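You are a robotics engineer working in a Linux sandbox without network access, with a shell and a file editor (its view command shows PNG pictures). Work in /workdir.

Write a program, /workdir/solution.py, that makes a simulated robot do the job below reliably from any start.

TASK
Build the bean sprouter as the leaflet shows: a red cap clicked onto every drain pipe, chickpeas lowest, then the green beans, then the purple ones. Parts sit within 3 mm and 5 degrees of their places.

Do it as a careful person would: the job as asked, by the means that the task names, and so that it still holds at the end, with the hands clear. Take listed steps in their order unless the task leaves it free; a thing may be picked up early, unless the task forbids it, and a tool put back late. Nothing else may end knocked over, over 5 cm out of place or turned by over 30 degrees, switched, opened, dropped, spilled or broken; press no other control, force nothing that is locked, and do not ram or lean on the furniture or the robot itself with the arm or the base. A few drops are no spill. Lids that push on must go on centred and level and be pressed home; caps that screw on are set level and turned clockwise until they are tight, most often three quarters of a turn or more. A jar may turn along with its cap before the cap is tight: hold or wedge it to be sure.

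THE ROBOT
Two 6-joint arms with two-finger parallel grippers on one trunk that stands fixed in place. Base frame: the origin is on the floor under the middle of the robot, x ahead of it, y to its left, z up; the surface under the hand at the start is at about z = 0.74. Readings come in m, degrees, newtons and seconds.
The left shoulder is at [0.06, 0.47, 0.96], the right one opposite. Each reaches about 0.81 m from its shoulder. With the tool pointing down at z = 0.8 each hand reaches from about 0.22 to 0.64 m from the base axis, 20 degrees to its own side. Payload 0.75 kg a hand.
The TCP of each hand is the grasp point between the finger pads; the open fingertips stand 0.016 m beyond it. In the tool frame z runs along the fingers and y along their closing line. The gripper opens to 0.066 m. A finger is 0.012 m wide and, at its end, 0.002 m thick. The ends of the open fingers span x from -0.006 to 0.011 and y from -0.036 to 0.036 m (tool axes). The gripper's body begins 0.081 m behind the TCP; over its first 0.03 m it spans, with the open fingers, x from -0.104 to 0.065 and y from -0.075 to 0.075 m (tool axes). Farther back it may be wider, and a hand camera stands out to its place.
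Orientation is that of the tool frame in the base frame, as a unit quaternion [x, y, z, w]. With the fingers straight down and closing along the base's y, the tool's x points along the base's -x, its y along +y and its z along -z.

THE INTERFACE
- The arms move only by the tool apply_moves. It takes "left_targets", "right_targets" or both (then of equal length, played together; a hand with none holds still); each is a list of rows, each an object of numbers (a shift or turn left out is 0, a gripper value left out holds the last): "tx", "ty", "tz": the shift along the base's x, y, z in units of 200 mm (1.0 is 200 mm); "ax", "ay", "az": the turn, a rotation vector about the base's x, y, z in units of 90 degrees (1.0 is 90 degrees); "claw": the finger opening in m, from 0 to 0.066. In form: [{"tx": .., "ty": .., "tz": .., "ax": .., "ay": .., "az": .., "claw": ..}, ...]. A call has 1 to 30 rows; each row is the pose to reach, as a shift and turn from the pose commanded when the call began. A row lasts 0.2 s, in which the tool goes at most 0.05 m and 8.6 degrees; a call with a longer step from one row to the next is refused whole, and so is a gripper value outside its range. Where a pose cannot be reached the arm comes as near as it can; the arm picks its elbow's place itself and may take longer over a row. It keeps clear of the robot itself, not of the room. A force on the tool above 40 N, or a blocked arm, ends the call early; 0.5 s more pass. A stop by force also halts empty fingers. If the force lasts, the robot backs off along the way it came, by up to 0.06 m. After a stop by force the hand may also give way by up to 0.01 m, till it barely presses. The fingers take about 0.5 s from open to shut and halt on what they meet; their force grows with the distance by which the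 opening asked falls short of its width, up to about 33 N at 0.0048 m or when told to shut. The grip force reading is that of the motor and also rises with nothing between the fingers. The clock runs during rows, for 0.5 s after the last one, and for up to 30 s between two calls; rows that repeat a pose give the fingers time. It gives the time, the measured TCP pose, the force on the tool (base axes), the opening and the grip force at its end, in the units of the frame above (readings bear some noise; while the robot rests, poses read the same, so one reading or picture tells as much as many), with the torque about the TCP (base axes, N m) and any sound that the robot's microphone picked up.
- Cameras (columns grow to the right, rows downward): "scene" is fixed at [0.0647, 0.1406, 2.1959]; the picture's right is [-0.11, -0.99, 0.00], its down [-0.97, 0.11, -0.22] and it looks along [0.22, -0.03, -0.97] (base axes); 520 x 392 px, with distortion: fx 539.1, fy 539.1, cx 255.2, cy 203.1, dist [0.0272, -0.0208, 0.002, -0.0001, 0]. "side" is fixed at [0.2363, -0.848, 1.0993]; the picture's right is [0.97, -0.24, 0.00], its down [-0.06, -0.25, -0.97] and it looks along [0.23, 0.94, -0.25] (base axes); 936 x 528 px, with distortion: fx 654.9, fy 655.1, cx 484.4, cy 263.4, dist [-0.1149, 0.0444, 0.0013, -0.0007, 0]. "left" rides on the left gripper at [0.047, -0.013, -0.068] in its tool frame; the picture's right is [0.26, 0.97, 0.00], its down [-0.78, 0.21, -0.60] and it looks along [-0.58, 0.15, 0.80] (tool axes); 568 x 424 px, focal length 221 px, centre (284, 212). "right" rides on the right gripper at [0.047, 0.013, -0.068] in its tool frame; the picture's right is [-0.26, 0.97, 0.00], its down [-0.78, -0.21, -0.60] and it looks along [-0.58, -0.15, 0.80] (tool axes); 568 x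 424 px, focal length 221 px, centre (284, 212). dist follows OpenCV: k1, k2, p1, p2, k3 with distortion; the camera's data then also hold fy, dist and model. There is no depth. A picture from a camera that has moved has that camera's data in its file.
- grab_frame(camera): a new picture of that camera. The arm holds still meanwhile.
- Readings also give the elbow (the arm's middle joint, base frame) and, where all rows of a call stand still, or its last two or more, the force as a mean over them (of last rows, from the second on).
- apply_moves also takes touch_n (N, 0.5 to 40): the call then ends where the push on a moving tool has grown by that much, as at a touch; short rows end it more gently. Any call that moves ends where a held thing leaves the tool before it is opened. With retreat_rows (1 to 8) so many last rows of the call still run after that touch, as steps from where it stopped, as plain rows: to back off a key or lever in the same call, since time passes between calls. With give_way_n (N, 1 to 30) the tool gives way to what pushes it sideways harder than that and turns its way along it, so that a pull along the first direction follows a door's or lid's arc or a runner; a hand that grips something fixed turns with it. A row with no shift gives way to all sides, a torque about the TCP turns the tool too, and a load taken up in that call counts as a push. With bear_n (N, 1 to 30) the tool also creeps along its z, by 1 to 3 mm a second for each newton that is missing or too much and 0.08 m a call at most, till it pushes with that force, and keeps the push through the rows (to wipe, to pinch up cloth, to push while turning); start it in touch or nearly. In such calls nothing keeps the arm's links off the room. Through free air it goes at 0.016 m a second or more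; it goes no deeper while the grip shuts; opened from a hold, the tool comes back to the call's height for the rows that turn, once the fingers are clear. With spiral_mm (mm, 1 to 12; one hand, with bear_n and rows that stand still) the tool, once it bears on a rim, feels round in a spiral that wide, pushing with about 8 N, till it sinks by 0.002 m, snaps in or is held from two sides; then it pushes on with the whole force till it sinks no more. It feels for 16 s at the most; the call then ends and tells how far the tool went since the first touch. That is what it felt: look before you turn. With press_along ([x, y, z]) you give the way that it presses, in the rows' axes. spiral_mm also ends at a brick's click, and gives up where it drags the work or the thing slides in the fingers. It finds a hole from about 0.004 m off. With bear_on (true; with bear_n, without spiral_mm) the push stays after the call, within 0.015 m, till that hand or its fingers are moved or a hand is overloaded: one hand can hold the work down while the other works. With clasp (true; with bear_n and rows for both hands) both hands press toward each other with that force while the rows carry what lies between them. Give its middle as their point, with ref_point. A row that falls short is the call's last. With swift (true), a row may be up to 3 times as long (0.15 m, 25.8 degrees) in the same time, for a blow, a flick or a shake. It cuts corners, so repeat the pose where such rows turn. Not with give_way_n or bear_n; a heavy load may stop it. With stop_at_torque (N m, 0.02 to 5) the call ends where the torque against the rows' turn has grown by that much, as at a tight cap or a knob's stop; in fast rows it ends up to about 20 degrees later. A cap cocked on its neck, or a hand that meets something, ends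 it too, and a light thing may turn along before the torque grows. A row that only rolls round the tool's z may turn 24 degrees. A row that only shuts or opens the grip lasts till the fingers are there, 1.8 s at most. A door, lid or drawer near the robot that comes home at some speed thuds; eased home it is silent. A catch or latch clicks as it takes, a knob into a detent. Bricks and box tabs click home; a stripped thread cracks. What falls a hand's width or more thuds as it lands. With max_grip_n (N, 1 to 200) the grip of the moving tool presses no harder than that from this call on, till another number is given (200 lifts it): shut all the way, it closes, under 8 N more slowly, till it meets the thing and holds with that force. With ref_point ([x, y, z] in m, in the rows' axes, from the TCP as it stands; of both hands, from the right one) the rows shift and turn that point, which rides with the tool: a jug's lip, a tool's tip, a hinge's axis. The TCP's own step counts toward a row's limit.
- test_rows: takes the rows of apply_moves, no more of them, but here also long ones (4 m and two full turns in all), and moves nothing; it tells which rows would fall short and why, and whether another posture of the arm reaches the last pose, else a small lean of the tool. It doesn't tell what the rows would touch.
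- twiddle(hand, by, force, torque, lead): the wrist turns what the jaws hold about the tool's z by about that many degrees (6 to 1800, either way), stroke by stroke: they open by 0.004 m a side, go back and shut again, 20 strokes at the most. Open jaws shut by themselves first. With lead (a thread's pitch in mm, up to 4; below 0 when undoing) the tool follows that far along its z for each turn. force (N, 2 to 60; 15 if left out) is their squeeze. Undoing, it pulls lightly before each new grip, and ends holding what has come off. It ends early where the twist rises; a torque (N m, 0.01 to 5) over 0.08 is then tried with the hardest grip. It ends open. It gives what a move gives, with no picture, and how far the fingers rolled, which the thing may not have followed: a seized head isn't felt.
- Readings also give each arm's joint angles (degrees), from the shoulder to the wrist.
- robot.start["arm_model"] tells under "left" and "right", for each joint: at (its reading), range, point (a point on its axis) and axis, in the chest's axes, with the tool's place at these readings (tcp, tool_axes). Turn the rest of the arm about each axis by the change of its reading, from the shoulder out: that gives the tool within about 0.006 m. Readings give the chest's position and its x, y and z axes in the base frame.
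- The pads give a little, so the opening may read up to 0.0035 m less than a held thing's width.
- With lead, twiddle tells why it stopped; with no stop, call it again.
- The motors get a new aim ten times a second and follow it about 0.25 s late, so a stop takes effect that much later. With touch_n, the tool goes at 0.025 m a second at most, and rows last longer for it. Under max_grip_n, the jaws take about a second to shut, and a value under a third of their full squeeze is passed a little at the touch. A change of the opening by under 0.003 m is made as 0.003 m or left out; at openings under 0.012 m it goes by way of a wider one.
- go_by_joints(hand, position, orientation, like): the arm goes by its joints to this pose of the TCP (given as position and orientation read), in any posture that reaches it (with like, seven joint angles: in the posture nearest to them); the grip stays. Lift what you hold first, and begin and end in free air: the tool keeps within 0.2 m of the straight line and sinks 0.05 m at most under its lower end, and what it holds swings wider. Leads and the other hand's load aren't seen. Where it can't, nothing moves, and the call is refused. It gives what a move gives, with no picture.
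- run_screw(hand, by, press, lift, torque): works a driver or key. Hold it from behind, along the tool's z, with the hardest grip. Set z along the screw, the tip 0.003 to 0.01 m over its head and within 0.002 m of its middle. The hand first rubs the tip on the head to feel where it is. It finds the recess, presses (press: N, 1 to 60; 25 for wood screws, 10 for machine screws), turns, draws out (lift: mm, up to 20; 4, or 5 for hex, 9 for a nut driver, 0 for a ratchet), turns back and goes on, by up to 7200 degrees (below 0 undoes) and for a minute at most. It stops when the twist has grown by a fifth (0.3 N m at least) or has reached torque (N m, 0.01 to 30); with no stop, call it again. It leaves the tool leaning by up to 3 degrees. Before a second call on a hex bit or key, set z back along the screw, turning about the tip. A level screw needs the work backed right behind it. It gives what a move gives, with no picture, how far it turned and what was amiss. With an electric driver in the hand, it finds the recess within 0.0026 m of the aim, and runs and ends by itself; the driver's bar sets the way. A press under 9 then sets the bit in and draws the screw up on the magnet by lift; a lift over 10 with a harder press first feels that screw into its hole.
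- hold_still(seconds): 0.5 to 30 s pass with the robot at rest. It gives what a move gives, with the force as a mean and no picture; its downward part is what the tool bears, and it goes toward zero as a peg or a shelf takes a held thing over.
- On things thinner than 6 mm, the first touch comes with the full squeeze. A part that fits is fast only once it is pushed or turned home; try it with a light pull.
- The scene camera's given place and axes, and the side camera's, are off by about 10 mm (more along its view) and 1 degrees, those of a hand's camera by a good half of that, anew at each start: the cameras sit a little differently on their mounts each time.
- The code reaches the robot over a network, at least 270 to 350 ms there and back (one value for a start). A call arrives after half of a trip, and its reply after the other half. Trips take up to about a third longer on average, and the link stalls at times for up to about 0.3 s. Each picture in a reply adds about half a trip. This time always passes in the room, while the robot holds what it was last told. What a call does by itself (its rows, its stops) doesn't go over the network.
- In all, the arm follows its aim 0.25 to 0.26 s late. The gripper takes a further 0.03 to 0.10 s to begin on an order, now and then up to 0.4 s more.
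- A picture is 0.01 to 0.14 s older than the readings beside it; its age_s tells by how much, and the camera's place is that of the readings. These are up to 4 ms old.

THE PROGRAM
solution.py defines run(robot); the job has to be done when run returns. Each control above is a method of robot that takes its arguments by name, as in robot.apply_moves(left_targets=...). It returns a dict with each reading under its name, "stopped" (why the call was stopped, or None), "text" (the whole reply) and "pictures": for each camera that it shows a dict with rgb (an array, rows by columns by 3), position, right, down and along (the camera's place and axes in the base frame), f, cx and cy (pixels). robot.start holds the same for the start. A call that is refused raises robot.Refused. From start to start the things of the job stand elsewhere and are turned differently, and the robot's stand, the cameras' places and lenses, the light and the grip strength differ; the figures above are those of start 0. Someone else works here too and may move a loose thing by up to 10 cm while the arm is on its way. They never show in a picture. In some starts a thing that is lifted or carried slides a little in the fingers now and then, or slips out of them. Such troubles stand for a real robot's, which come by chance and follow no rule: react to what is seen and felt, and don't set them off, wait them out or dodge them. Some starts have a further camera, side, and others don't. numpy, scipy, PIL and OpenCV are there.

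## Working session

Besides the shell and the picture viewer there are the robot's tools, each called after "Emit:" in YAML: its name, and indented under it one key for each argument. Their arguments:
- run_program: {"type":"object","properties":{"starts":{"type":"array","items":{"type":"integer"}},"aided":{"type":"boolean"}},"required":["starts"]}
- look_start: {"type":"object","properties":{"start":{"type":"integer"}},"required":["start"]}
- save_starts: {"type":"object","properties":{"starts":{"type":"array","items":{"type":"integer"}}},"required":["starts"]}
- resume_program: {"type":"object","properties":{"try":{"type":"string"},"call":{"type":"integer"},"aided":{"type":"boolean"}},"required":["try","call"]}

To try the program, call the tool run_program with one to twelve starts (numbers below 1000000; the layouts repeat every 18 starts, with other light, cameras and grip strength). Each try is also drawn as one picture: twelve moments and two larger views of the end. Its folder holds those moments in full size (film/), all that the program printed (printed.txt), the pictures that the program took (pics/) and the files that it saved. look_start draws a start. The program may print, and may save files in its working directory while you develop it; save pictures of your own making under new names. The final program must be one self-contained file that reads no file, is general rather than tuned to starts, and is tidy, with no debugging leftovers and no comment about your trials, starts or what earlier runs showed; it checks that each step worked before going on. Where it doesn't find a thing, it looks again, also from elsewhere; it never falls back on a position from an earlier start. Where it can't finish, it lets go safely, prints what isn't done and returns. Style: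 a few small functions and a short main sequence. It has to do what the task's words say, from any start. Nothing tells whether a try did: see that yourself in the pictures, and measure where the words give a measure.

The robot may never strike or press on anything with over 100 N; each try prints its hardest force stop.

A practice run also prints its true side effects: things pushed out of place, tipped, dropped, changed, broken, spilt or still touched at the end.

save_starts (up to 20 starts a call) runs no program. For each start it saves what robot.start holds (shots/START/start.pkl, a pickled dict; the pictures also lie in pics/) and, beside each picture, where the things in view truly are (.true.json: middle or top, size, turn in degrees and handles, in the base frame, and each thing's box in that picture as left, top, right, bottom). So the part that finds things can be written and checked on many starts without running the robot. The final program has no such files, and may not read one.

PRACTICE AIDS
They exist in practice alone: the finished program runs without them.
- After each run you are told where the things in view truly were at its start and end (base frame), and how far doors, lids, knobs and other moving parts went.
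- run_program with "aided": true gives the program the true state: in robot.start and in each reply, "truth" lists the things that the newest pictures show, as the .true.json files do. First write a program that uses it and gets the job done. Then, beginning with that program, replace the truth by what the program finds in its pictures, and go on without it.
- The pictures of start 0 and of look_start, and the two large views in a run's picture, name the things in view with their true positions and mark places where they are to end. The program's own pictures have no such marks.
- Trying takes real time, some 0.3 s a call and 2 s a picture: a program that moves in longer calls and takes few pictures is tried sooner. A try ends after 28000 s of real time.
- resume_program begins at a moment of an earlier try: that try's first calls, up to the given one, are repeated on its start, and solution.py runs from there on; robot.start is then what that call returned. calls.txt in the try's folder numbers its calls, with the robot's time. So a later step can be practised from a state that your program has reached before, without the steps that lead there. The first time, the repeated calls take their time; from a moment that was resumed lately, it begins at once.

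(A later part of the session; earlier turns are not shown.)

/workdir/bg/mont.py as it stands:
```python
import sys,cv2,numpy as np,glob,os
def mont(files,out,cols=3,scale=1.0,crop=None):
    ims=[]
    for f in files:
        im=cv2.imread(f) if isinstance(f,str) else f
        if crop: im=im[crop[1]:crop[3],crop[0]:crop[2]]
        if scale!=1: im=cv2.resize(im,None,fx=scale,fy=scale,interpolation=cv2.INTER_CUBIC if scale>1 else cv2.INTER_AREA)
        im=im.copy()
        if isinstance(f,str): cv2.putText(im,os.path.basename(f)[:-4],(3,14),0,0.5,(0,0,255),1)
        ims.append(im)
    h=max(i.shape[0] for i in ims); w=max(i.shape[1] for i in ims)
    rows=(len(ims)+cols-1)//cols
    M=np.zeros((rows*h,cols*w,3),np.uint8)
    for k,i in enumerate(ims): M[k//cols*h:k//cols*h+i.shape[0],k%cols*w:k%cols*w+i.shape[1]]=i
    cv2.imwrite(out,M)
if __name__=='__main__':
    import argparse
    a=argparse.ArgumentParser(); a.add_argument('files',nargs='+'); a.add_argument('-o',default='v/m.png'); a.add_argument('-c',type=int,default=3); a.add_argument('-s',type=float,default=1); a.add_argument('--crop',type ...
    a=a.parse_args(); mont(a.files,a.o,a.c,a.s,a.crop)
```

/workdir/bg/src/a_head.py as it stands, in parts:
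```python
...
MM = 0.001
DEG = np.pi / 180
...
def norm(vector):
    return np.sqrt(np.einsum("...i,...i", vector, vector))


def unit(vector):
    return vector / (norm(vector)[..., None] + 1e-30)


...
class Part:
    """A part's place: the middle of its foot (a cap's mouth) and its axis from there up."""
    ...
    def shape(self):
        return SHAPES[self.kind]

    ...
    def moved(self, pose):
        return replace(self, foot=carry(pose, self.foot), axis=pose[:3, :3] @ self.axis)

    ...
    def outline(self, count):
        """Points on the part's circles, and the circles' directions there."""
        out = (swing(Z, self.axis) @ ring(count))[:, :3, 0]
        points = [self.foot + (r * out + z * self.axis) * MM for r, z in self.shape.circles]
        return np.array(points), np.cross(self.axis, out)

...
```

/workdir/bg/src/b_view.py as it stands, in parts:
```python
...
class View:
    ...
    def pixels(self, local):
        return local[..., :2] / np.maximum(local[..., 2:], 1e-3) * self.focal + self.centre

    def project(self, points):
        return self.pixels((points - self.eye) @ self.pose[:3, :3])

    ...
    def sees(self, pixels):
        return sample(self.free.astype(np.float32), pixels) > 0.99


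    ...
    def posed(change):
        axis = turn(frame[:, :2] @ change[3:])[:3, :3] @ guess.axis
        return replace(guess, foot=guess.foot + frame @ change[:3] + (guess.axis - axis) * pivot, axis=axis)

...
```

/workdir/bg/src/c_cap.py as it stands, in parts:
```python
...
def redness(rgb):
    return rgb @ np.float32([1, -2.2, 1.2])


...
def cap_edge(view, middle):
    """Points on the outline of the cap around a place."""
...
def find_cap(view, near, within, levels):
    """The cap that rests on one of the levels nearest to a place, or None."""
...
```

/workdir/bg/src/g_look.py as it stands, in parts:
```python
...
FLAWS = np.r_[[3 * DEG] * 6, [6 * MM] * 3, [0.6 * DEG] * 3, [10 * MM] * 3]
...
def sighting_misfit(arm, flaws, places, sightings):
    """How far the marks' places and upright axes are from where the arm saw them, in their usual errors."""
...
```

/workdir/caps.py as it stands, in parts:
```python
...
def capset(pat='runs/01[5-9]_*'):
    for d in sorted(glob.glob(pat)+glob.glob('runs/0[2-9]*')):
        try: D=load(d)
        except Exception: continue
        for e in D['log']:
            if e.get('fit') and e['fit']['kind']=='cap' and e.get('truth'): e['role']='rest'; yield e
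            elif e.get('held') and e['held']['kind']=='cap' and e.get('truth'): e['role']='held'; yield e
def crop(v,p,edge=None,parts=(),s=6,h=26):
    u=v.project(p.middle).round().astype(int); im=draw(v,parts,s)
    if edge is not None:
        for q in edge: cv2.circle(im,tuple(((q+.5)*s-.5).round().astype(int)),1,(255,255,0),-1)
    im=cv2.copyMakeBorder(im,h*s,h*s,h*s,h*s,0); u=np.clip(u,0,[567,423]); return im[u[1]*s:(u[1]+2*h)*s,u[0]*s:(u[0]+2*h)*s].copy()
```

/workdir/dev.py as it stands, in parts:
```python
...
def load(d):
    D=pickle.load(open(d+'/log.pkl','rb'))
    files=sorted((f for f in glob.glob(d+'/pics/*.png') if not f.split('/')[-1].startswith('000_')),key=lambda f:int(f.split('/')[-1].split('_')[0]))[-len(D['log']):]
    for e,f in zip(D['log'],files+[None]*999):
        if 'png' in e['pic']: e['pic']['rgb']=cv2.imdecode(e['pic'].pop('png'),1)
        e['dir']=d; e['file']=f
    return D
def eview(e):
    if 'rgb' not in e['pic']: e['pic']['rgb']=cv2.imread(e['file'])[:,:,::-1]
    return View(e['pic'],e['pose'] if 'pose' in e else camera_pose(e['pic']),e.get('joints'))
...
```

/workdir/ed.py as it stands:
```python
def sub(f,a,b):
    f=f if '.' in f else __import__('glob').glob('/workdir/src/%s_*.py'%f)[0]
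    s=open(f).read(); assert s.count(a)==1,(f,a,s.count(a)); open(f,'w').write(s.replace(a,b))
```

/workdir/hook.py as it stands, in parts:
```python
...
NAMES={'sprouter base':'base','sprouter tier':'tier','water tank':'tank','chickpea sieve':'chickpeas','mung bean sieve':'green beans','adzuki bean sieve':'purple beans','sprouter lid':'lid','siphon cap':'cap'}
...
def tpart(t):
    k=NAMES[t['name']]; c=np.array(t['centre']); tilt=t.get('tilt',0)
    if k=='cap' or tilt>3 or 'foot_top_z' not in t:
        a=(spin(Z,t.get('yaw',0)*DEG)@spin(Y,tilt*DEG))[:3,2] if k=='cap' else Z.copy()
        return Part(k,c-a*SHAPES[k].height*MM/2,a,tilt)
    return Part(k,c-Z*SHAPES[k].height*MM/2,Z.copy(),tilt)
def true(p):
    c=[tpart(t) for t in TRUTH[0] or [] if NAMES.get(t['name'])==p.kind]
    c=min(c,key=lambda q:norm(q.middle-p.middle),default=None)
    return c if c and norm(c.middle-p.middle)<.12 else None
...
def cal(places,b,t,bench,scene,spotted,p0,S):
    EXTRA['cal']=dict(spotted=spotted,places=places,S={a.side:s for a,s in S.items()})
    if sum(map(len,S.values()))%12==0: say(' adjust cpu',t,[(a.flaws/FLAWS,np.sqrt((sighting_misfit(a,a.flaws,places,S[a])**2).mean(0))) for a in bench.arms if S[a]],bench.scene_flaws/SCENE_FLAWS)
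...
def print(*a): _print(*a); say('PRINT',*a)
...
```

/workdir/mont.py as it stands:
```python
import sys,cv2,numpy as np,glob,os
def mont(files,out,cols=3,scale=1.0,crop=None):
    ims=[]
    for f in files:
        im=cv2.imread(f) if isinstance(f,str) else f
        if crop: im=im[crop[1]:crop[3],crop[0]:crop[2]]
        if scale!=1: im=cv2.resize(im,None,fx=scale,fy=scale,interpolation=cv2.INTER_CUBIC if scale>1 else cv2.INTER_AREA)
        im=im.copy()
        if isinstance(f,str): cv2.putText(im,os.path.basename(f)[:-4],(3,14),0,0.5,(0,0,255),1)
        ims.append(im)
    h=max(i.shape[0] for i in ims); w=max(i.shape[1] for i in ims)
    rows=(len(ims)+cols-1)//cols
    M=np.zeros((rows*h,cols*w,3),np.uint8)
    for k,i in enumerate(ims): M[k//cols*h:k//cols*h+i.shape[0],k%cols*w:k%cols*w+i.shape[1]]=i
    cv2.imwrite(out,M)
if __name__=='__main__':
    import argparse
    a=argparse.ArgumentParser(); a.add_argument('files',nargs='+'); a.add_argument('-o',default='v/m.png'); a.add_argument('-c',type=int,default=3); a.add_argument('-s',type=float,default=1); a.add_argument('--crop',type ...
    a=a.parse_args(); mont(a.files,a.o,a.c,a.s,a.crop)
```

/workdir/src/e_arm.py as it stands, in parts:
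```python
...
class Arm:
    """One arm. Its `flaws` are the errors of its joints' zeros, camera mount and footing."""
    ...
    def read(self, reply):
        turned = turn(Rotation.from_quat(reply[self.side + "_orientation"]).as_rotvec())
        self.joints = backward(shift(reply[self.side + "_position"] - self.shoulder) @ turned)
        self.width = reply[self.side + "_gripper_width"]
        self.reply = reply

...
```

```bash
cd /workdir; cat hook.py build.py dev.py ed.py tr.sh pv.py
```

```text
# dev only
import pickle, time, traceback, copy, sys
np.set_printoptions(linewidth=200,suppress=True,precision=1)
NAMES={'sprouter base':'base','sprouter tier':'tier','water tank':'tank','chickpea sieve':'chickpeas','mung bean sieve':'green beans','adzuki bean sieve':'purple beans','sprouter lid':'lid','siphon cap':'cap'}
LOG=[]; CALLS=[]; MOVES=[]; TRUTH=[None]; EXTRA={}; SNAP={}; TRACE=[]; SPY=[None]; T0=time.time()
def say(*a):
    s=SPY[0]; line='%d|%.0f '%((s.n,s.t) if s else (0,0))+' '.join('%.2f'%x if isinstance(x,(float,np.floating)) else str(x) for x in a); TRACE.append(line)
    if s: open('trace.txt','a').write(line+'\n')
def tpart(t):
    k=NAMES[t['name']]; c=np.array(t['centre']); tilt=t.get('tilt',0)
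    if k=='cap' or tilt>3 or 'foot_top_z' not in t:
        a=(spin(Z,t.get('yaw',0)*DEG)@spin(Y,tilt*DEG))[:3,2] if k=='cap' else Z.copy()
        return Part(k,c-a*SHAPES[k].height*MM/2,a,tilt)
    return Part(k,c-Z*SHAPES[k].height*MM/2,Z.copy(),tilt)
def true(p):
    c=[tpart(t) for t in TRUTH[0] or [] if NAMES.get(t['name'])==p.kind]
    c=min(c,key=lambda q:norm(q.middle-p.middle),default=None)
    return c if c and norm(c.middle-p.middle)<.12 else None
def vs(p):
    t=true(p); return '%s %s lean %.1f q %.2f'%(p.kind,(p.middle/MM).round(),p.lean/DEG,p.quality)+(' err %s tilt %d'%((p.middle-t.middle)/MM,t.quality) if t else '')
class Spy:
    def __init__(s,robot): s.robot=robot; s.start=robot.start; s.Refused=robot.Refused; s.n=0; s.t=0; s.tag=''; TRUTH[0]=robot.start.get('truth'); SPY[0]=s
    def __getattr__(s,name):
        def call(**kw):
            s.n+=1; r=getattr(s.robot,name)(**kw); s.t=r.get('t',s.t)
            if name=='grab_frame':
                p=dict(r['pictures'][kw['camera']]); p.pop('rgb')
                LOG.append(dict(n=s.n,cam=kw['camera'],pic=p,truth=r.get('truth'),tag='/'.join(f.name for f in traceback.extract_stack()[-8:] if f.name in('sight','locate','pick','hover','sight_stack','scene_view','overviews'))))
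                TRUTH[0]=r.get('truth')
            else:
                odd=[l for l in r['text'].splitlines() if not l.startswith(('t:','left_','right_','chest','left joints','right joints','stops so far')) and 'joints allow' not in l]
                if r.get('stopped') or odd: say('  !!',name,r.get('stopped'),[l for l in odd if l!=r.get('stopped')])
                CALLS.append(dict(n=s.n,name=name,kw=kw,r={k:v for k,v in r.items() if k not in('pictures','text','truth')},stack=[f.name for f in traceback.extract_stack()[-16:] if f.name!='g']))
            return r
        return call
def wrap(name,after,before=None,owner=None):
    f=getattr(owner,name) if owner else globals()[name]
    def g(*a,**k):
        t=time.process_time(); b=before(*a,**k) if before else None; r=f(*a,**k); after(r,b,time.process_time()-t,*a,**k); return r
    setattr(owner,name,g) if owner else globals().__setitem__(name,g)
def bare(p): return dict(p.__dict__) if p else None
def tilt(pose): return 'tilt %.0f'%(angle(pose[:3,2],-Z)/DEG)
def off(arm,pose): return '%s %s'%((origin(arm.pose)-origin(pose))/MM,rotvec(arm.pose@inv(pose))/DEG)
def rel(bench,p):
    a,b=true(p),bench.stack and true(bench.bowl)
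    return 'TRUE rel %s tilt %d'%((a.middle-b.middle-Z*(a.shape.height-b.shape.height)*MM/2)/MM,a.quality) if a and b else ''
wrap('follow',lambda r,b,t,s,path,learn=True:MOVES.append(dict(n=s.robot.n,side=s.side,q0=b[0],path=path,lag=b[1],q=s.joints.copy(),learn=learn,held=s.held and s.held.kind,force=s.reply[s.side+'_force'])),lambda s,*a,**k:(s.joints.copy(),s.lag.copy()),Arm)
wrap('look',lambda v,b,t,s:LOG[-1].update(joints=v.joints,pose=v.pose,held=bare(s.held),tool=s.pose),None,Arm)
wrap('settle',lambda r,b,t,s,goal,w:say('   settle',s.robot.n-b,off(s,goal)),lambda s,*a:s.robot.n,Arm)
wrap('press',lambda r,b,t,s,goal,f:say('   press',f,off(s,goal),s.snapped,s.width/MM),None,Arm)
wrap('grip',lambda r,b,t,s,o:say('   grip',o/MM,s.width/MM),None,Arm)
wrap('sight',lambda r,b,t,arm,bench,m,att,w:say(' sight',arm.side,att,r and vs(r.moved(arm.camera(arm.joints))),r and (r.moved(arm.camera(arm.joints)).middle-m.middle)/MM,'cpu',t))
def cal(places,b,t,bench,scene,spotted,p0,S):
    EXTRA['cal']=dict(spotted=spotted,places=places,S={a.side:s for a,s in S.items()})
    if sum(map(len,S.values()))%12==0: say(' adjust cpu',t,[(a.flaws/FLAWS,np.sqrt((sighting_misfit(a,a.flaws,places,S[a])**2).mean(0))) for a in bench.arms if S[a]],bench.scene_flaws/SCENE_FLAWS)
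wrap('adjust',cal)
def refitted(r,b,t,arm,bench,p,w): LOG[-1].update(guess=b,fit=bare(p),ok=r,within=w,levels=bench.levels(p.middle),below=bare(bench.stack and bench.bowl)); say('  refit',arm.side,r,vs(p),'moved',(p.foot-b['foot'])/MM,rel(bench,p) if bench.stack and norm((p.foot-bench.bowl.foot)[:2])<.05 else '','cpu',t)
wrap('refit',refitted,lambda arm,bench,p,w:bare(p))
wrap('measure_held',lambda f,b,t,arm,v,d:say('  held',vs(f),'shift',(f.middle-b.middle)@arm.pose[:3,:3]/MM,(f.axis-b.axis)@arm.pose[:3,:3]/DEG,'w',arm.width/MM),lambda arm,v,d:arm.held.moved(arm.pose))
wrap('plan_grasp',lambda r,b,t,bench,p,*a:say('  plan',p.kind,t,r[0] and r[0].side,r[0] and tilt(r[1])))
wrap('sight_stack',lambda r,b,t,arm,bench,seat:(LOG[-1].update(guess=b,fit=bare(bench.bowl)),say('  stack',vs(bench.bowl),'moved',(bench.bowl.foot-b['foot'])/MM)),lambda arm,bench,seat:bare(bench.bowl))
wrap('hover',lambda r,b,t,arm,bench,*a:say('  hover',tilt(r),rel(bench,arm.held.moved(LOG[-1]['tool'])),'est',bench.stack and (arm.held.moved(LOG[-1]['tool']).middle-bench.bowl.middle-Z*(arm.held.shape.height-bench.bowl.shape.height)*MM/2)/MM))
wrap('release',lambda r,b,t,arm,bench:say('  release',b),lambda arm,bench:(arm.held.moved(arm.pose).foot/MM,bench.stack and (arm.held.moved(arm.pose).foot-bench.bowl.foot)/MM,'F',arm.reply[arm.side+'_force']))
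def snap(bench,tag):
    SNAP[bench.robot.n]=pickle.dumps(dict(tag=tag,boards=bench.boards,scene_flaws=bench.scene_flaws,stack=[bare(p) for p in bench.stack],loose=[bare(p) for p in bench.loose],
        arms=[{k:(bare(v) if k=='held' else [(w.free,w.focal,w.centre) for w in v] if k=='views' else v) for k,v in a.__dict__.items() if k not in('robot','reply')} for a in bench.arms])); dump(bench.robot)
def restore(robot,folder,n):
    D=pickle.loads(pickle.load(open('/workdir/runs/'+folder+'/log.pkl','rb'))['snap'][n]); b=Bench.__new__(Bench); b.robot=robot; robot.n=n; b.arms=[]
    b.boards,b.scene_flaws,b.stack,b.loose=D['boards'],D['scene_flaws'],[Part(**p) for p in D['stack']],[Part(**p) for p in D['loose']]
    for d in D['arms']:
        a=Arm.__new__(Arm); a.__dict__.update(d); a.robot=robot; a.held=a.held and Part(**a.held); a.reply=robot.start; vs_=[]
        for free,focal,centre in d['views']: v=View.__new__(View); v.free,v.focal,v.centre=free,focal,centre; vs_.append(v)
        a.views=vs_; b.arms.append(a)
    return b
wrap('add',lambda r,b,t,bench,k:say('DONE',k,'real %.0f'%(time.time()-T0)),lambda bench,k:(say('STEP',k),snap(bench,k)))
wrap('mount',lambda *a:0,lambda arm,bench,seat:snap(bench,'mount'))
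def dump(spy): pickle.dump(dict(log=LOG,calls=CALLS,moves=MOVES,start={k:v for k,v in spy.start.items() if k!='pictures'},extra=EXTRA,snap=SNAP),open('log.pkl','wb'))
_print=print
def print(*a): _print(*a); say('PRINT',*a)
def devrun(f):
    def run(robot):
        spy=Spy(robot)
        try: f(spy)
        except Exception: print(traceback.format_exc()[-500:])
        dump(spy); print('calls',spy.n,'pics',len(LOG),'real %.0f'%(time.time()-T0))
    return run
run=devrun(run)
import glob,sys
s=''.join(open(f).read() for f in sorted(glob.glob('/workdir/src/*.py')))
for f in sys.argv[1:]: s+='\n\n'+open(f).read()
open('/workdir/solution.py','w').write(s); compile(s,'solution.py','exec'); print(len(s.splitlines()),'lines')
import glob,pickle,json,sys,time
for f in sorted(glob.glob('/workdir/src/*.py'))+['/workdir/hook.py']: exec(compile(open(f).read(),f,'exec'))
import builtins; print=builtins.print
from mont import mont
def load(d):
    D=pickle.load(open(d+'/log.pkl','rb'))
    files=sorted((f for f in glob.glob(d+'/pics/*.png') if not f.split('/')[-1].startswith('000_')),key=lambda f:int(f.split('/')[-1].split('_')[0]))[-len(D['log']):]
    for e,f in zip(D['log'],files+[None]*999):
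        if 'png' in e['pic']: e['pic']['rgb']=cv2.imdecode(e['pic'].pop('png'),1)
        e['dir']=d; e['file']=f
    return D
def eview(e):
    if 'rgb' not in e['pic']: e['pic']['rgb']=cv2.imread(e['file'])[:,:,::-1]
    return View(e['pic'],e['pose'] if 'pose' in e else camera_pose(e['pic']),e.get('joints'))
class Fake:
    def __init__(s,start): s.start=start
def draw(view,parts,scale=1,crop=None,points=None):
    im=cv2.resize(view.rgb[:,:,::-1].astype(np.uint8),None,fx=scale,fy=scale,interpolation=cv2.INTER_CUBIC)
    for p in parts:
        P=p.outline(40 if p.kind!='cap' else 16)[0]; uv=view.project(P); ok=~p.hides(P,view.eye) if p.kind!='cap' else np.ones(uv.shape[:2],bool)
        for u in uv[ok]: cv2.circle(im,tuple(np.clip((u+.5)*scale-.5,-99,9999).round().astype(int)),1,(255,0,255) if p.kind!='cap' else (0,255,0),-1)
    if points is not None:
        for u in view.project(points): cv2.circle(im,tuple(np.clip((u+.5)*scale-.5,-99,9999).round().astype(int)),1,(0,255,255),-1)
    if crop is not None: im=im[max(crop[1],0)*scale:crop[3]*scale,max(crop[0],0)*scale:crop[2]*scale]
    return im
def sub(f,a,b):
    f=f if '.' in f else __import__('glob').glob('/workdir/src/%s_*.py'%f)[0]
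    s=open(f).read(); assert s.count(a)==1,(f,a,s.count(a)); open(f,'w').write(s.replace(a,b))
#!/bin/bash
# tr.sh run_start from to
awk -F'|' -v a=${2:-0} -v b=${3:-99999} '$1+0>=a && $1+0<=b' runs/$1/trace.txt | grep -v -e ' sight ' -e 'adjust cpu' | sed -E 's/ cpu [0-9.]+//; s/ +/ /g; s/\[ /[/g; s/ \]/]/g; s/-0\. /0 /g; s/([0-9])\. /\1 /g; s/([0-9])\.\]/\1]/g; s/^([0-9]+)\|[0-9]+/\1/; s/array//g' | cut -c1-${4:-170}
"""pv.py run n1 n2 ... : montage of logged pictures with fits"""
exec(open('dev.py').read())
ims=[]; D=None; sc=float(sys.argv[1]); cols=int(sys.argv[2])
for a in sys.argv[3:]:
    if '_' in a: D=load('runs/'+a); E={e['n']:e for e in D['log']}; continue
    e=E[int(a)]; v=eview(e); parts=[Part(**e['fit'])] if e.get('fit') else []
    if e.get('held'): parts.append(Part(**e['held']).moved(e['tool']))
    im=draw(v,parts if '-' not in a else []); cv2.putText(im,a+' '+e['tag'],(5,15),0,.5,(0,255,255),1); ims.append(cv2.resize(im,(568,424)))
mont(ims,'v/m.png',cols,sc)
```

```bash
cd /workdir; export OMP_NUM_THREADS=1 OPENBLAS_NUM_THREADS=1; ls runs; cat > t16.py <<'E'
exec(open('dev.py').read())
KINDS=['base','tank','lid','sieve']
data=[]
for d in sorted(glob.glob('runs/01[45]_start*')):
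    try: D=pickle.load(open(d+'/log.pkl','rb')); cal=D['extra']['cal']
    except Exception as e: continue
    truth=[tpart(t) for t in D['start']['truth'] if t['name'] in NAMES]
    for e in D['log'][:3]: truth+=[tpart(t) for t in e['truth'] if t['name'] in NAMES]
    truth=[t for t in truth if t.shape.tints]
    T=[min(truth,key=lambda t:norm(t.middle-p)) for p in cal['places']]
    sn=pickle.loads(D['snap'][min(D['snap'])])
    for a in sn['arms']:
        arm=Arm.__new__(Arm); arm.__dict__.update(a)
        S=cal['S'][arm.side]; data.append((arm,S,np.array([t.middle for t in T]),[KINDS.index(t.kind) if t.kind in KINDS else 3 for t in T]))
print(len(data))
def mis(v):
    out=[]
    for i,(arm,S,P,K) in enumerate(data):
        f=v[4+15*i:19+15*i]
        S2=[(m,j,[e[0]*(1+v[K[m]]*.01),e[1]]) for m,j,e in S]
        out+=[sighting_misfit(arm,f*FLAWS,P,S2).ravel(),f]
    return np.concatenate(out)
r=least_squares(mis,np.zeros(4+15*len(data)),loss='soft_l1')
print(dict(zip(KINDS,r.x[:4].round(2))),np.sqrt(np.diag(inv(r.jac.T@r.jac)))[:4].round(2),np.sqrt((r.fun**2).mean()), np.bincount([K[m] for a,S,P,K in data for m,j,e in S]))
E
python3 t16.py; cat x6.py; for s in runs/016*; do ./tr.sh $(basename $s) | head -40 | cut -c1-150; done | head -70
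```

```text
002_start0
003_start0
003_start6
004_start0
005_start0
006_start0
006_start8
008_start0
008_start10
009_start0
010_start0
011_start0
012_start0
013_start37
013_start38
013_start39
013_start40
013_start41
013_start42
013_start43
013_start45
013_start47
013_start48
013_start49
013_start50
014_start0
014_start12
014_start7
014_start8
015_start0
015_start12
015_start7
015_start8
016_start8
8
{'base': np.float64(0.41), 'tank': np.float64(0.24), 'lid': np.float64(0.84), 'sieve': np.float64(-1.29)} [0.3 0.3 0.3 0.3] 0.5370996695962205 [32 16 16 32]
def exp(robot):
    bench=restore(robot,'015_start8',120); arm=[a for a in bench.arms if a.held][0]; arm.lag*=0
    seat=seat_for(bench,arm.held); bowl=bench.bowl
    def both():
        v=arm.look(); held=measure_held(arm,v,1*MM); fit=fit_round(v,bowl,(2*MM,2*MM,1*DEG),held); LOG[-1].update(fit=bare(fit),guess=bare(bowl))
        say('   both',vs(fit),rel(bench,held),'est',(held.foot-fit.foot)/MM); return held,fit
    for k,(dx,dy) in enumerate([(0,0),(2,0),(0,2),(-2,0),(0,-2),(3,0),(0,3),(-3,0),(0,-3),(3,3),(-3,-3),(4,-2),(-2,4),(0,0)]):
        pose=plan_landing(arm,bench,arm.held,seat.frame@ring(36),0)[1]
        if k==0: travel(arm,bench,shift(.06*Z)@pose)
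        else: arm.slide(shift(.045*Z)@pose)
        arm.slide(shift(.032*Z)@pose)
        held,fit=both(); bowl.foot=fit.foot; seat=seat_for(bench,arm.held)
        pose=shift(np.array([dx,dy,0])*MM)@arm.held.moved(pose).onto(seat)@pose
        arm.slide(shift(.019*Z)@pose); a=off(arm,shift(.019*Z)@pose)
        arm.slide(shift(.007*Z)@pose,3*MM,learn=False)
        say('TRIAL',dx,dy,'above',a,'down',off(arm,pose),arm.reply[arm.side+'_force']); both()
        if origin(arm.pose)[2]-origin(pose)[2]>.011:
            r=robot.apply_moves(**{arm.side+'_targets':[dict(claw=0.0)]*3},bear_n=6,spiral_mm=4,press_along=[0,0,-1]); arm.read(r); arm.aim=arm.joints.copy()
            say('SPIRAL',off(arm,pose),arm.reply[arm.side+'_force']); both()
run=devrun(exp)
123 held cap [379 39 827] lean 0.5 q 0.64 err [0.8 -1.5 -1.2] tilt 2 shift [0.1 0 1.2] [-0.2 -0.5 -0] w 16.60
123 both tier [380 38 800] lean 0.2 q 0.54 err [0.7 -1.5 -0.8] tilt 0 TRUE rel [-1 1 37] tilt 2 est [-1 1.2 36.7]
125 TRIAL 0 0 above [-0.6 -0.1 0.2] [-0.1 -0.1 0.1] down [-0.9 -0.7 7.7] [0.1 0.2 -0.1] [-3.0, 3.5, -1.2]
126 held cap [379 38 801] lean 0.2 q 0.67 err [1.1 -1.4 -1.6] tilt 1 shift [-0.3 0 0.5] [0 0 -0] w 16.60
126 both tier [379 38 800] lean 0.5 q 0.59 err [0.8 -0.9 -1.4] tilt 0 TRUE rel [0 0 12] tilt 1 est [0.1 -0.5 11.8]
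129 held cap [380 40 826] lean 0.2 q 0.70 err [0.6 -0.5 -1.7] tilt 1 shift [-0.1 0.1 0.4] [-0.2 -0.2 -0] w 16.60
129 both tier [379 39 800] lean 0.7 q 0.51 err [1.2 -0.5 -1] tilt 0 TRUE rel [1 1 37] tilt 1 est [0.2 1.1 36.3]
131 TRIAL 2 0 above [-0.9 -1.6 0.9] [-0.1 0.2 -0] down [-1 -1 9.3] [-0.1 0.1 -0.1] [-2.1, 1.2, -0.5]
132 held cap [381 37 803] lean 0.0 q 0.72 err [0.6 -0.5 -1.9] tilt 1 shift [-0.1 0 0.2] [0.1 -0.1 -0] w 16.60
132 both tier [380 38 800] lean 0.3 q 0.58 err [-0.1 -1.1 -1.2] tilt 0 TRUE rel [0 -1 14] tilt 1 est [0.5 -0.4 13.3]
135 held cap [380 39 825] lean 0.5 q 0.73 err [1.4 -1.3 -2] tilt 1 shift [-0.1 0 0.2] [-0.5 0.2 0] w 16.60
135 both tier [380 38 800] lean 0.2 q 0.57 err [0.2 -0.9 -1.2] tilt 0 TRUE rel [-1 1 36] tilt 1 est [0.1 0.5 35.2]
137 TRIAL 0 2 above [0.1 0.1 0.3] [0.1 0.1 0] down [-0.2 0 6.8] [0 0 0.1] [1.9, -2.0, -0.5]
138 held cap [380 40 801] lean 0.5 q 0.71 err [1.2 -0.9 -2.5] tilt 2 shift [-0.1 -0.1 0.1] [-0.5 -0.3 0] w 16.60
138 both tier [380 40 800] lean 0.4 q 0.63 err [0.5 -1.1 -1] tilt 0 TRUE rel [0 0 12] tilt 2 est [0.4 0.1 10.5]
141 held cap [381 38 825] lean 0.6 q 0.74 err [0.8 -0.9 -2.8] tilt 2 shift [0 0.1 0.1] [0.4 0.4 -0] w 16.60
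141 both tier [379 41 800] lean 0.6 q 0.63 err [1 -1.3 -0.9] tilt 0 TRUE rel [2 -3 37] tilt 2 est [1.7 -2.7 35.1]
143 TRIAL -2 0 above [-1 1.3 -0.3] [0.1 0.3 -0.1] down [0.1 -0.2 10.1] [-0.3 0 0.4] [-2.4, 3.8, -0.6]
144 held cap [378 41 804] lean 0.9 q 0.67 err [1.5 -0.5 -3.1] tilt 2 shift [-0.2 0.1 0.3] [-0.9 0.1 0] w 16.60
144 both tier [379 41 800] lean 0.6 q 0.60 err [0.6 -0.5 -1.1] tilt 0 TRUE rel [-2 0 16] tilt 2 est [-1.5 0 14]
147 held cap [379 40 827] lean 0.3 q 0.84 err [2.1 -1.3 -3.5] tilt 3 shift [0 -0.1 0.2] [0.1 -0.3 -0] w 16.60
147 both tier [379 41 800] lean 0.7 q 0.59 err [0.9 -0.5 -1] tilt 0 TRUE rel [-1 0 39] tilt 3 est [0 -0.8 36.5]
149 TRIAL 0 -2 above [-0.8 0.3 -0.6] [0 0 0.2] down [-0.1 -0.6 8.9] [-0.2 -0.1 0.2] [0.8, -0.3, 0.2]
150 held cap [379 38 803] lean 0.3 q 0.69 err [2.2 -1.2 -3.2] tilt 3 shift [-0.1 0 0] [-0.1 0.1 0] w 16.60
150 both tier [379 39 800] lean 0.4 q 0.56 err [0.5 -1.2 -1] tilt 0 TRUE rel [-1 -1 15] tilt 3 est [0.5 -1.1 12.8]
153 held cap [378 39 827] lean 0.9 q 0.69 err [1 -1.7 -3.5] tilt 3 shift [0.2 0 -0.3] [0.5 0.5 -0] w 16.60
153 both tier [379 39 800] lean 0.3 q 0.54 err [0.8 -1.4 -1.3] tilt 0 TRUE rel [-1 1 39] tilt 3 est [-0.9 0.6 36.8]
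155 TRIAL 3 0 above [-0.4 0.8 0.5] [0.1 -0.1 0] down [-1.1 -0.3 6.2] [-0.1 0.1 -0] [0.2, -0.3, -1.3]
156 held cap [381 38 800] lean 0.8 q 0.74 err [1.7 -0.7 -2.8] tilt 3 shift [0.1 0 -0.2] [0.6 -0.6 -0] w 16.60
156 both tier [380 39 800] lean 0.3 q 0.58 err [0.2 -1.2 -1.1] tilt 0 TRUE rel [-1 -1 12] tilt 3 est [0.5 -0.5 10.3]
159 held cap [380 39 825] lean 1.0 q 0.78 err [1.6 -1.5 -2.5] tilt 2 shift [0 0 0.1] [-0.9 0 0] w 16.60
159 both tier [379 39 800] lean 0.5 q 0.48 err [1.4 -0.6 -0.8] tilt 0 TRUE rel [0 1 36] tilt 2 est [-0.2 0.1 34.3]
161 TRIAL 0 3 above [0.4 0.5 -0.5] [0.1 0 -0.1] down [1.1 -0.5 11.4] [-0.2 -0.1 -0] [-1.7, 2.5, 0.7]
162 held cap [381 42 806] lean 0.5 q 0.73 err [1.7 -1.1 -2.4] tilt 3 shift [0 0 0] [0.1 0.3 0] w 16.60
162 both tier [379 39 800] lean 0.4 q 0.44 err [0.9 -0.7 -0.7] tilt 0 TRUE rel [1 3 17] tilt 3 est [1.8 2.6 15.3]
163 !! apply_moves stopped in row 3 (left hand): it sank and bears again, or is held from two sides; the commanded pose is now the measured one ['the 
163 SPIRAL [-0.7 -2 -0.8] [-1.4 -1 0.2] [0.7, -0.6, 2.4]
164 held cap [379 40 794] lean 1.9 q 0.69 err [1.7 -0.8 -2.1] tilt 0 shift [0.4 -0.1 -0.6] [-3.2 -0.1 0.2] w 16.60
164 both tier [377 41 800] lean 0.4 q 0.56 err [0.5 -0.4 -0.8] tilt 0 TRUE rel [0 0 5] tilt 0 est [0.6 -0.5 3.7]
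167 held cap [382 38 833] lean 0.7 q 0.82 err [1.7 -1 -2.2] tilt 2 shift [0.1 0 -0.1] [-0.2 0.1 0] w 16.60
```

```bash
cd /workdir; cat caps.py t15.py mont.py
```

```text
exec(open('dev.py').read())
def capset(pat='runs/01[5-9]_*'):
    for d in sorted(glob.glob(pat)+glob.glob('runs/0[2-9]*')):
        try: D=load(d)
        except Exception: continue
        for e in D['log']:
            if e.get('fit') and e['fit']['kind']=='cap' and e.get('truth'): e['role']='rest'; yield e
            elif e.get('held') and e['held']['kind']=='cap' and e.get('truth'): e['role']='held'; yield e
def crop(v,p,edge=None,parts=(),s=6,h=26):
    u=v.project(p.middle).round().astype(int); im=draw(v,parts,s)
    if edge is not None:
        for q in edge: cv2.circle(im,tuple(((q+.5)*s-.5).round().astype(int)),1,(255,255,0),-1)
    im=cv2.copyMakeBorder(im,h*s,h*s,h*s,h*s,0); u=np.clip(u,0,[567,423]); return im[u[1]*s:(u[1]+2*h)*s,u[0]*s:(u[0]+2*h)*s].copy()
exec(open('caps.py').read())
ims=[]
for e in capset():
    TRUTH[0]=e['truth']; f=Part(**e['fit']) if e['role']=='rest' else None
    if f and f.quality<.72 and len(ims)<18:
        v=eview(e); t=true(f); g=Part(**e['guess']); px=min(red_spots(v,f.middle[2]),key=lambda p:norm(p-v.project(f.middle)),default=None)
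        if px is None: continue
        ed=cap_edge(v,v.on_level(px,f.middle[2])); im=crop(v,f,ed,[f]); cv2.putText(im,'%s %d q%.2f t%s'%(e['dir'][-7:],e['n'],f.quality,t and t.quality),(2,14),0,.5,(0,0,0),2); ims.append(im)
mont(ims,'v/m.png',6,1)
import sys,cv2,numpy as np,glob,os
def mont(files,out,cols=3,scale=1.0,crop=None):
    ims=[]
    for f in files:
        im=cv2.imread(f) if isinstance(f,str) else f
        if crop: im=im[crop[1]:crop[3],crop[0]:crop[2]]
        if scale!=1: im=cv2.resize(im,None,fx=scale,fy=scale,interpolation=cv2.INTER_CUBIC if scale>1 else cv2.INTER_AREA)
        im=im.copy()
        if isinstance(f,str): cv2.putText(im,os.path.basename(f)[:-4],(3,14),0,0.5,(0,0,255),1)
        ims.append(im)
    h=max(i.shape[0] for i in ims); w=max(i.shape[1] for i in ims)
    rows=(len(ims)+cols-1)//cols
    M=np.zeros((rows*h,cols*w,3),np.uint8)
    for k,i in enumerate(ims): M[k//cols*h:k//cols*h+i.shape[0],k%cols*w:k%cols*w+i.shape[1]]=i
    cv2.imwrite(out,M)
if __name__=='__main__':
    import argparse
    a=argparse.ArgumentParser(); a.add_argument('files',nargs='+'); a.add_argument('-o',default='v/m.png'); a.add_argument('-c',type=int,default=3); a.add_argument('-s',type=float,default=1); a.add_argument('--crop',type=int,nargs=4)
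    a=a.parse_args(); mont(a.files,a.o,a.c,a.s,a.crop)
```

```bash
cd /workdir; export OMP_NUM_THREADS=1 OPENBLAS_NUM_THREADS=1; cat > t17.py <<'E'
exec(open('caps.py').read())
E=list(capset()); print(len(E),sum(e['role']=='held' for e in E))
ims=[]; rng=np.random.default_rng(1)
sel=[e for e in E if e['role']=='held']; sel=[sel[i] for i in rng.choice(len(sel),4,replace=False)]
r=[e for e in E if e['role']=='rest' and Part(**e['fit']).lean<.5]; sel+=[r[i] for i in rng.choice(len(r),4,replace=False)]
rows=[[],[],[]]
for e in sel:
    v=eview(e); f=Part(**e['fit']) if e['role']=='rest' else Part(**e['held']).moved(e['tool'])
    h=40 if e['role']=='held' else 26
    rs=lambda im:cv2.resize(im,(240,240),interpolation=cv2.INTER_AREA)
    rgb=v.rgb.copy(); rows[0].append(rs(crop(v,f,None,[],h=h)))
    s=cv2.GaussianBlur(rgb,(0,0),.6)
    v.rgb=np.repeat((redness(s)*1.2+60).clip(0,255)[...,None],3,2); rows[1].append(rs(crop(v,f,None,[],h=h)))
    v.rgb=np.repeat((redness(s)/(s[...,0]+10)*200+60).clip(0,255)[...,None],3,2); rows[2].append(rs(crop(v,f,None,[f],h=h)))
mont(sum(rows,[]),'v/m.png',8,1)
E
python3 t17.py
```

```text
136 80
```

View /workdir/v/m.png

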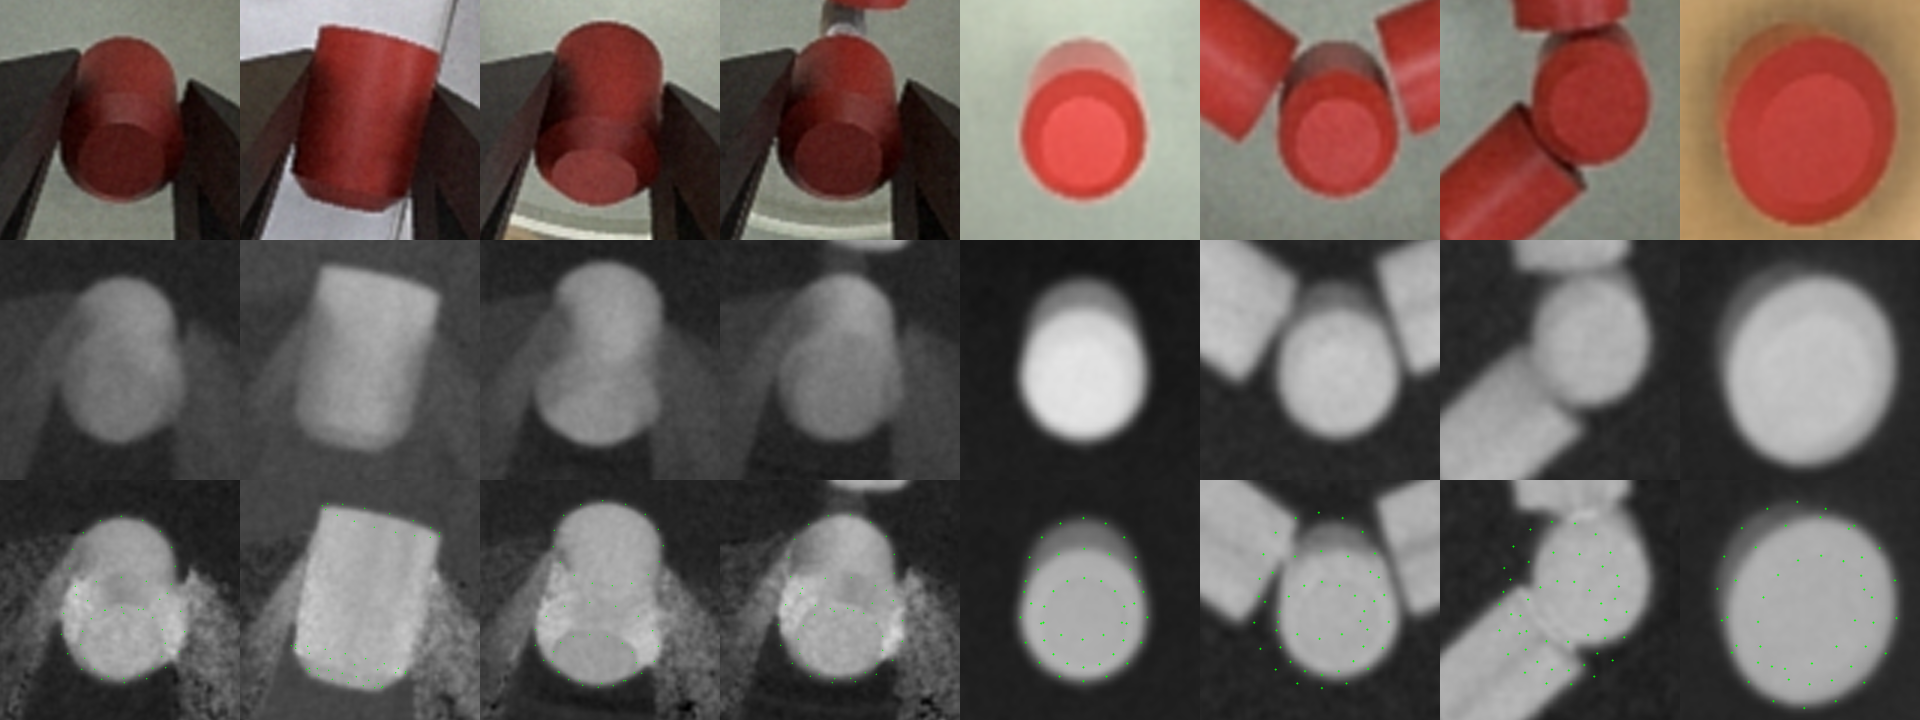

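```bash
cd /workdir; export OMP_NUM_THREADS=1 OPENBLAS_NUM_THREADS=1; cat > /tmp/e1.py <<'E'
import sys; sys.path.insert(0,'/workdir')
from ed import sub
sub('a',"SIEVE = 47.5, 28, ((47, 7.5), (47.5, 1),","SIEVE = 47.5, 28, ((46.4, 7.5), (46.9, 1),")
sub('a',"((57, 9), (13, 35)), ((0, 57, 6, 9)","((57.4, 9), (13, 35)), ((0, 57, 6, 9)")
sub('c','''def fit_cap(view, edge, guess, spread):
    """Fits a cap's outline to edge points; spread is the guess's doubt (3 shifts, 2 turns in its frame)."""
''','''def beyond_hull(points, edge):
    """How far the edge points lie outside the points' convex hull."""
    points = points.reshape(-1, 2)
    hull = points[cv2.convexHull(points.astype(np.float32), returnPoints=False)[:, 0]]
    normals = unit(np.roll(hull, -1, 0) - hull)[:, ::-1] * [1, -1]
    return ((edge[:, None] - hull) * normals).sum(-1).max(1)


def fit_cap(view, edge, guess, spread):
    """Fits a cap's outline to edge points; spread is the guess's doubt (3 shifts, 2 turns in its frame).
    Seen from an end, the glossy wall mirrors the table, so the end's own outline counts as well."""
    facing = unit(view.eye - guess.middle) @ guess.axis
    outlines = [slice(3)] + [slice(1, 3) if facing > 0 else slice(1)] * int(abs(facing) > np.cos(30 * DEG))

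''')
sub('c','''        pixels = view.project(posed(values[:5] * spread).outline(32)[0]).reshape(-1, 2)
        hull = cv2.convexHull(pixels.astype(np.float32), returnPoints=False)[:, 0]
        normals = unit(pixels[np.roll(hull, -1)] - pixels[hull])[:, ::-1] * [1, -1]
        off = ((edge[:, None] - pixels[hull]) * normals).sum(-1).max(1) + 0.3 + 0.2 * values[5]
''','''        circles = view.project(posed(values[:5] * spread).outline(32)[0])
        offs = np.array([beyond_hull(circles[some], edge) for some in outlines]) + 0.3 + 0.2 * values[5]
        off = offs[abs(offs).argmin(0), np.arange(len(edge))]
''')
E
python3 /tmp/e1.py; cat > t18.py <<'E'
exec(open('caps.py').read())
E=list(capset()); R=[]
for e in E:
    TRUTH[0]=e['truth']; v=eview(e)
    if e['role']=='rest':
        g=Part(**e['guess']); f=find_cap(v,g.middle,e['within']+.01,e['levels']); o=Part(**e['fit'])
        if f is None: print(e['dir'],e['n'],'none'); continue
        t=true(f); ok=abs(f.lean/DEG-t.quality)<10
        if not ok or f.quality<.8: print(e['dir'][-7:],e['n'],'lean %.0f true %.0f q %.2f old %.2f'%(f.lean/DEG,t.quality,f.quality,o.quality),(f.middle-t.middle)/MM)
    else:
        g=Part(**e['held']).moved(e['tool']); t=true(g)
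        if not t or norm(t.middle-g.middle)>.012: continue
        r=[]
        for mode in range(2):
            f=g
            for _ in range(4):
                ed=cap_edge(v,f.middle); ed=ed[v.sees(ed[None])[0]] if mode else ed
                f=fit_cap(v,ed,f,np.r_[[.002]*3,[.1]*2])[0]
            r+=[(f.middle-g.middle)@unit(g.middle-v.eye)/MM,(f.middle-t.middle)[2]/MM,f.quality,len(ed),abs(f.lean/DEG-t.quality)]
        R.append((e['dir'],r))
np.set_printoptions(precision=2)
for d in sorted(set(r[0] for r in R)):
    A=np.array([r[1] for r in R if r[0]==d]); print(d,len(A),A.mean(0),A.std(0))
E
python3 t18.py
```

```text
_start8 139 lean 90 true 27 q 0.64 old 0.64 [ 1.5 -1.3 -9.9]
_start8 141 lean 90 true 27 q 0.61 old 0.61 [-1.3 -3.5 -9.9]
_start8 259 lean 90 true 90 q 0.80 old 0.80 [ 1.4 -0.9 -0.2]
_start8 319 lean 90 true 89 q 0.61 old 0.61 [ 2.9 -0.7 -0. ]
runs/015_start8 385 none
runs/015_start8 387 none
runs/015_start8 389 none
runs/015_start8 391 none
runs/015_start0 5 [-0.41  0.26  0.69 90.    1.6   1.15 -0.67  0.74 51.    3.49] [ 1.36  2.16  0.04  0.    0.74  2.2   2.94  0.1  19.3   1.84]
runs/015_start12 5 [-1.11  0.42  0.63 90.    2.87  0.07 -0.41  0.69 74.6   4.6 ] [1.86 1.43 0.09 0.   3.26 2.2  2.28 0.11 4.41 5.88]
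runs/015_start7 5 [ 0.33 -0.76  0.7  90.    0.59  1.4  -1.59  0.77 61.4   2.07] [ 0.64  0.71  0.04  0.    0.43  1.04  1.04  0.08 12.8   1.81]
runs/015_start8 37 [-1.07  0.55  0.71 90.    1.9  -1.05  0.56  0.79 56.78  3.17] [1.23 1.43 0.15 0.   2.64 2.74 2.24 0.15 9.24 5.26]
runs/016_start8 28 [-0.59 -1.67  0.75 90.    1.45  0.39 -2.43  0.83 53.04  1.91] [0.98 0.75 0.07 0.   1.01 1.55 1.6  0.06 3.21 1.65]
```

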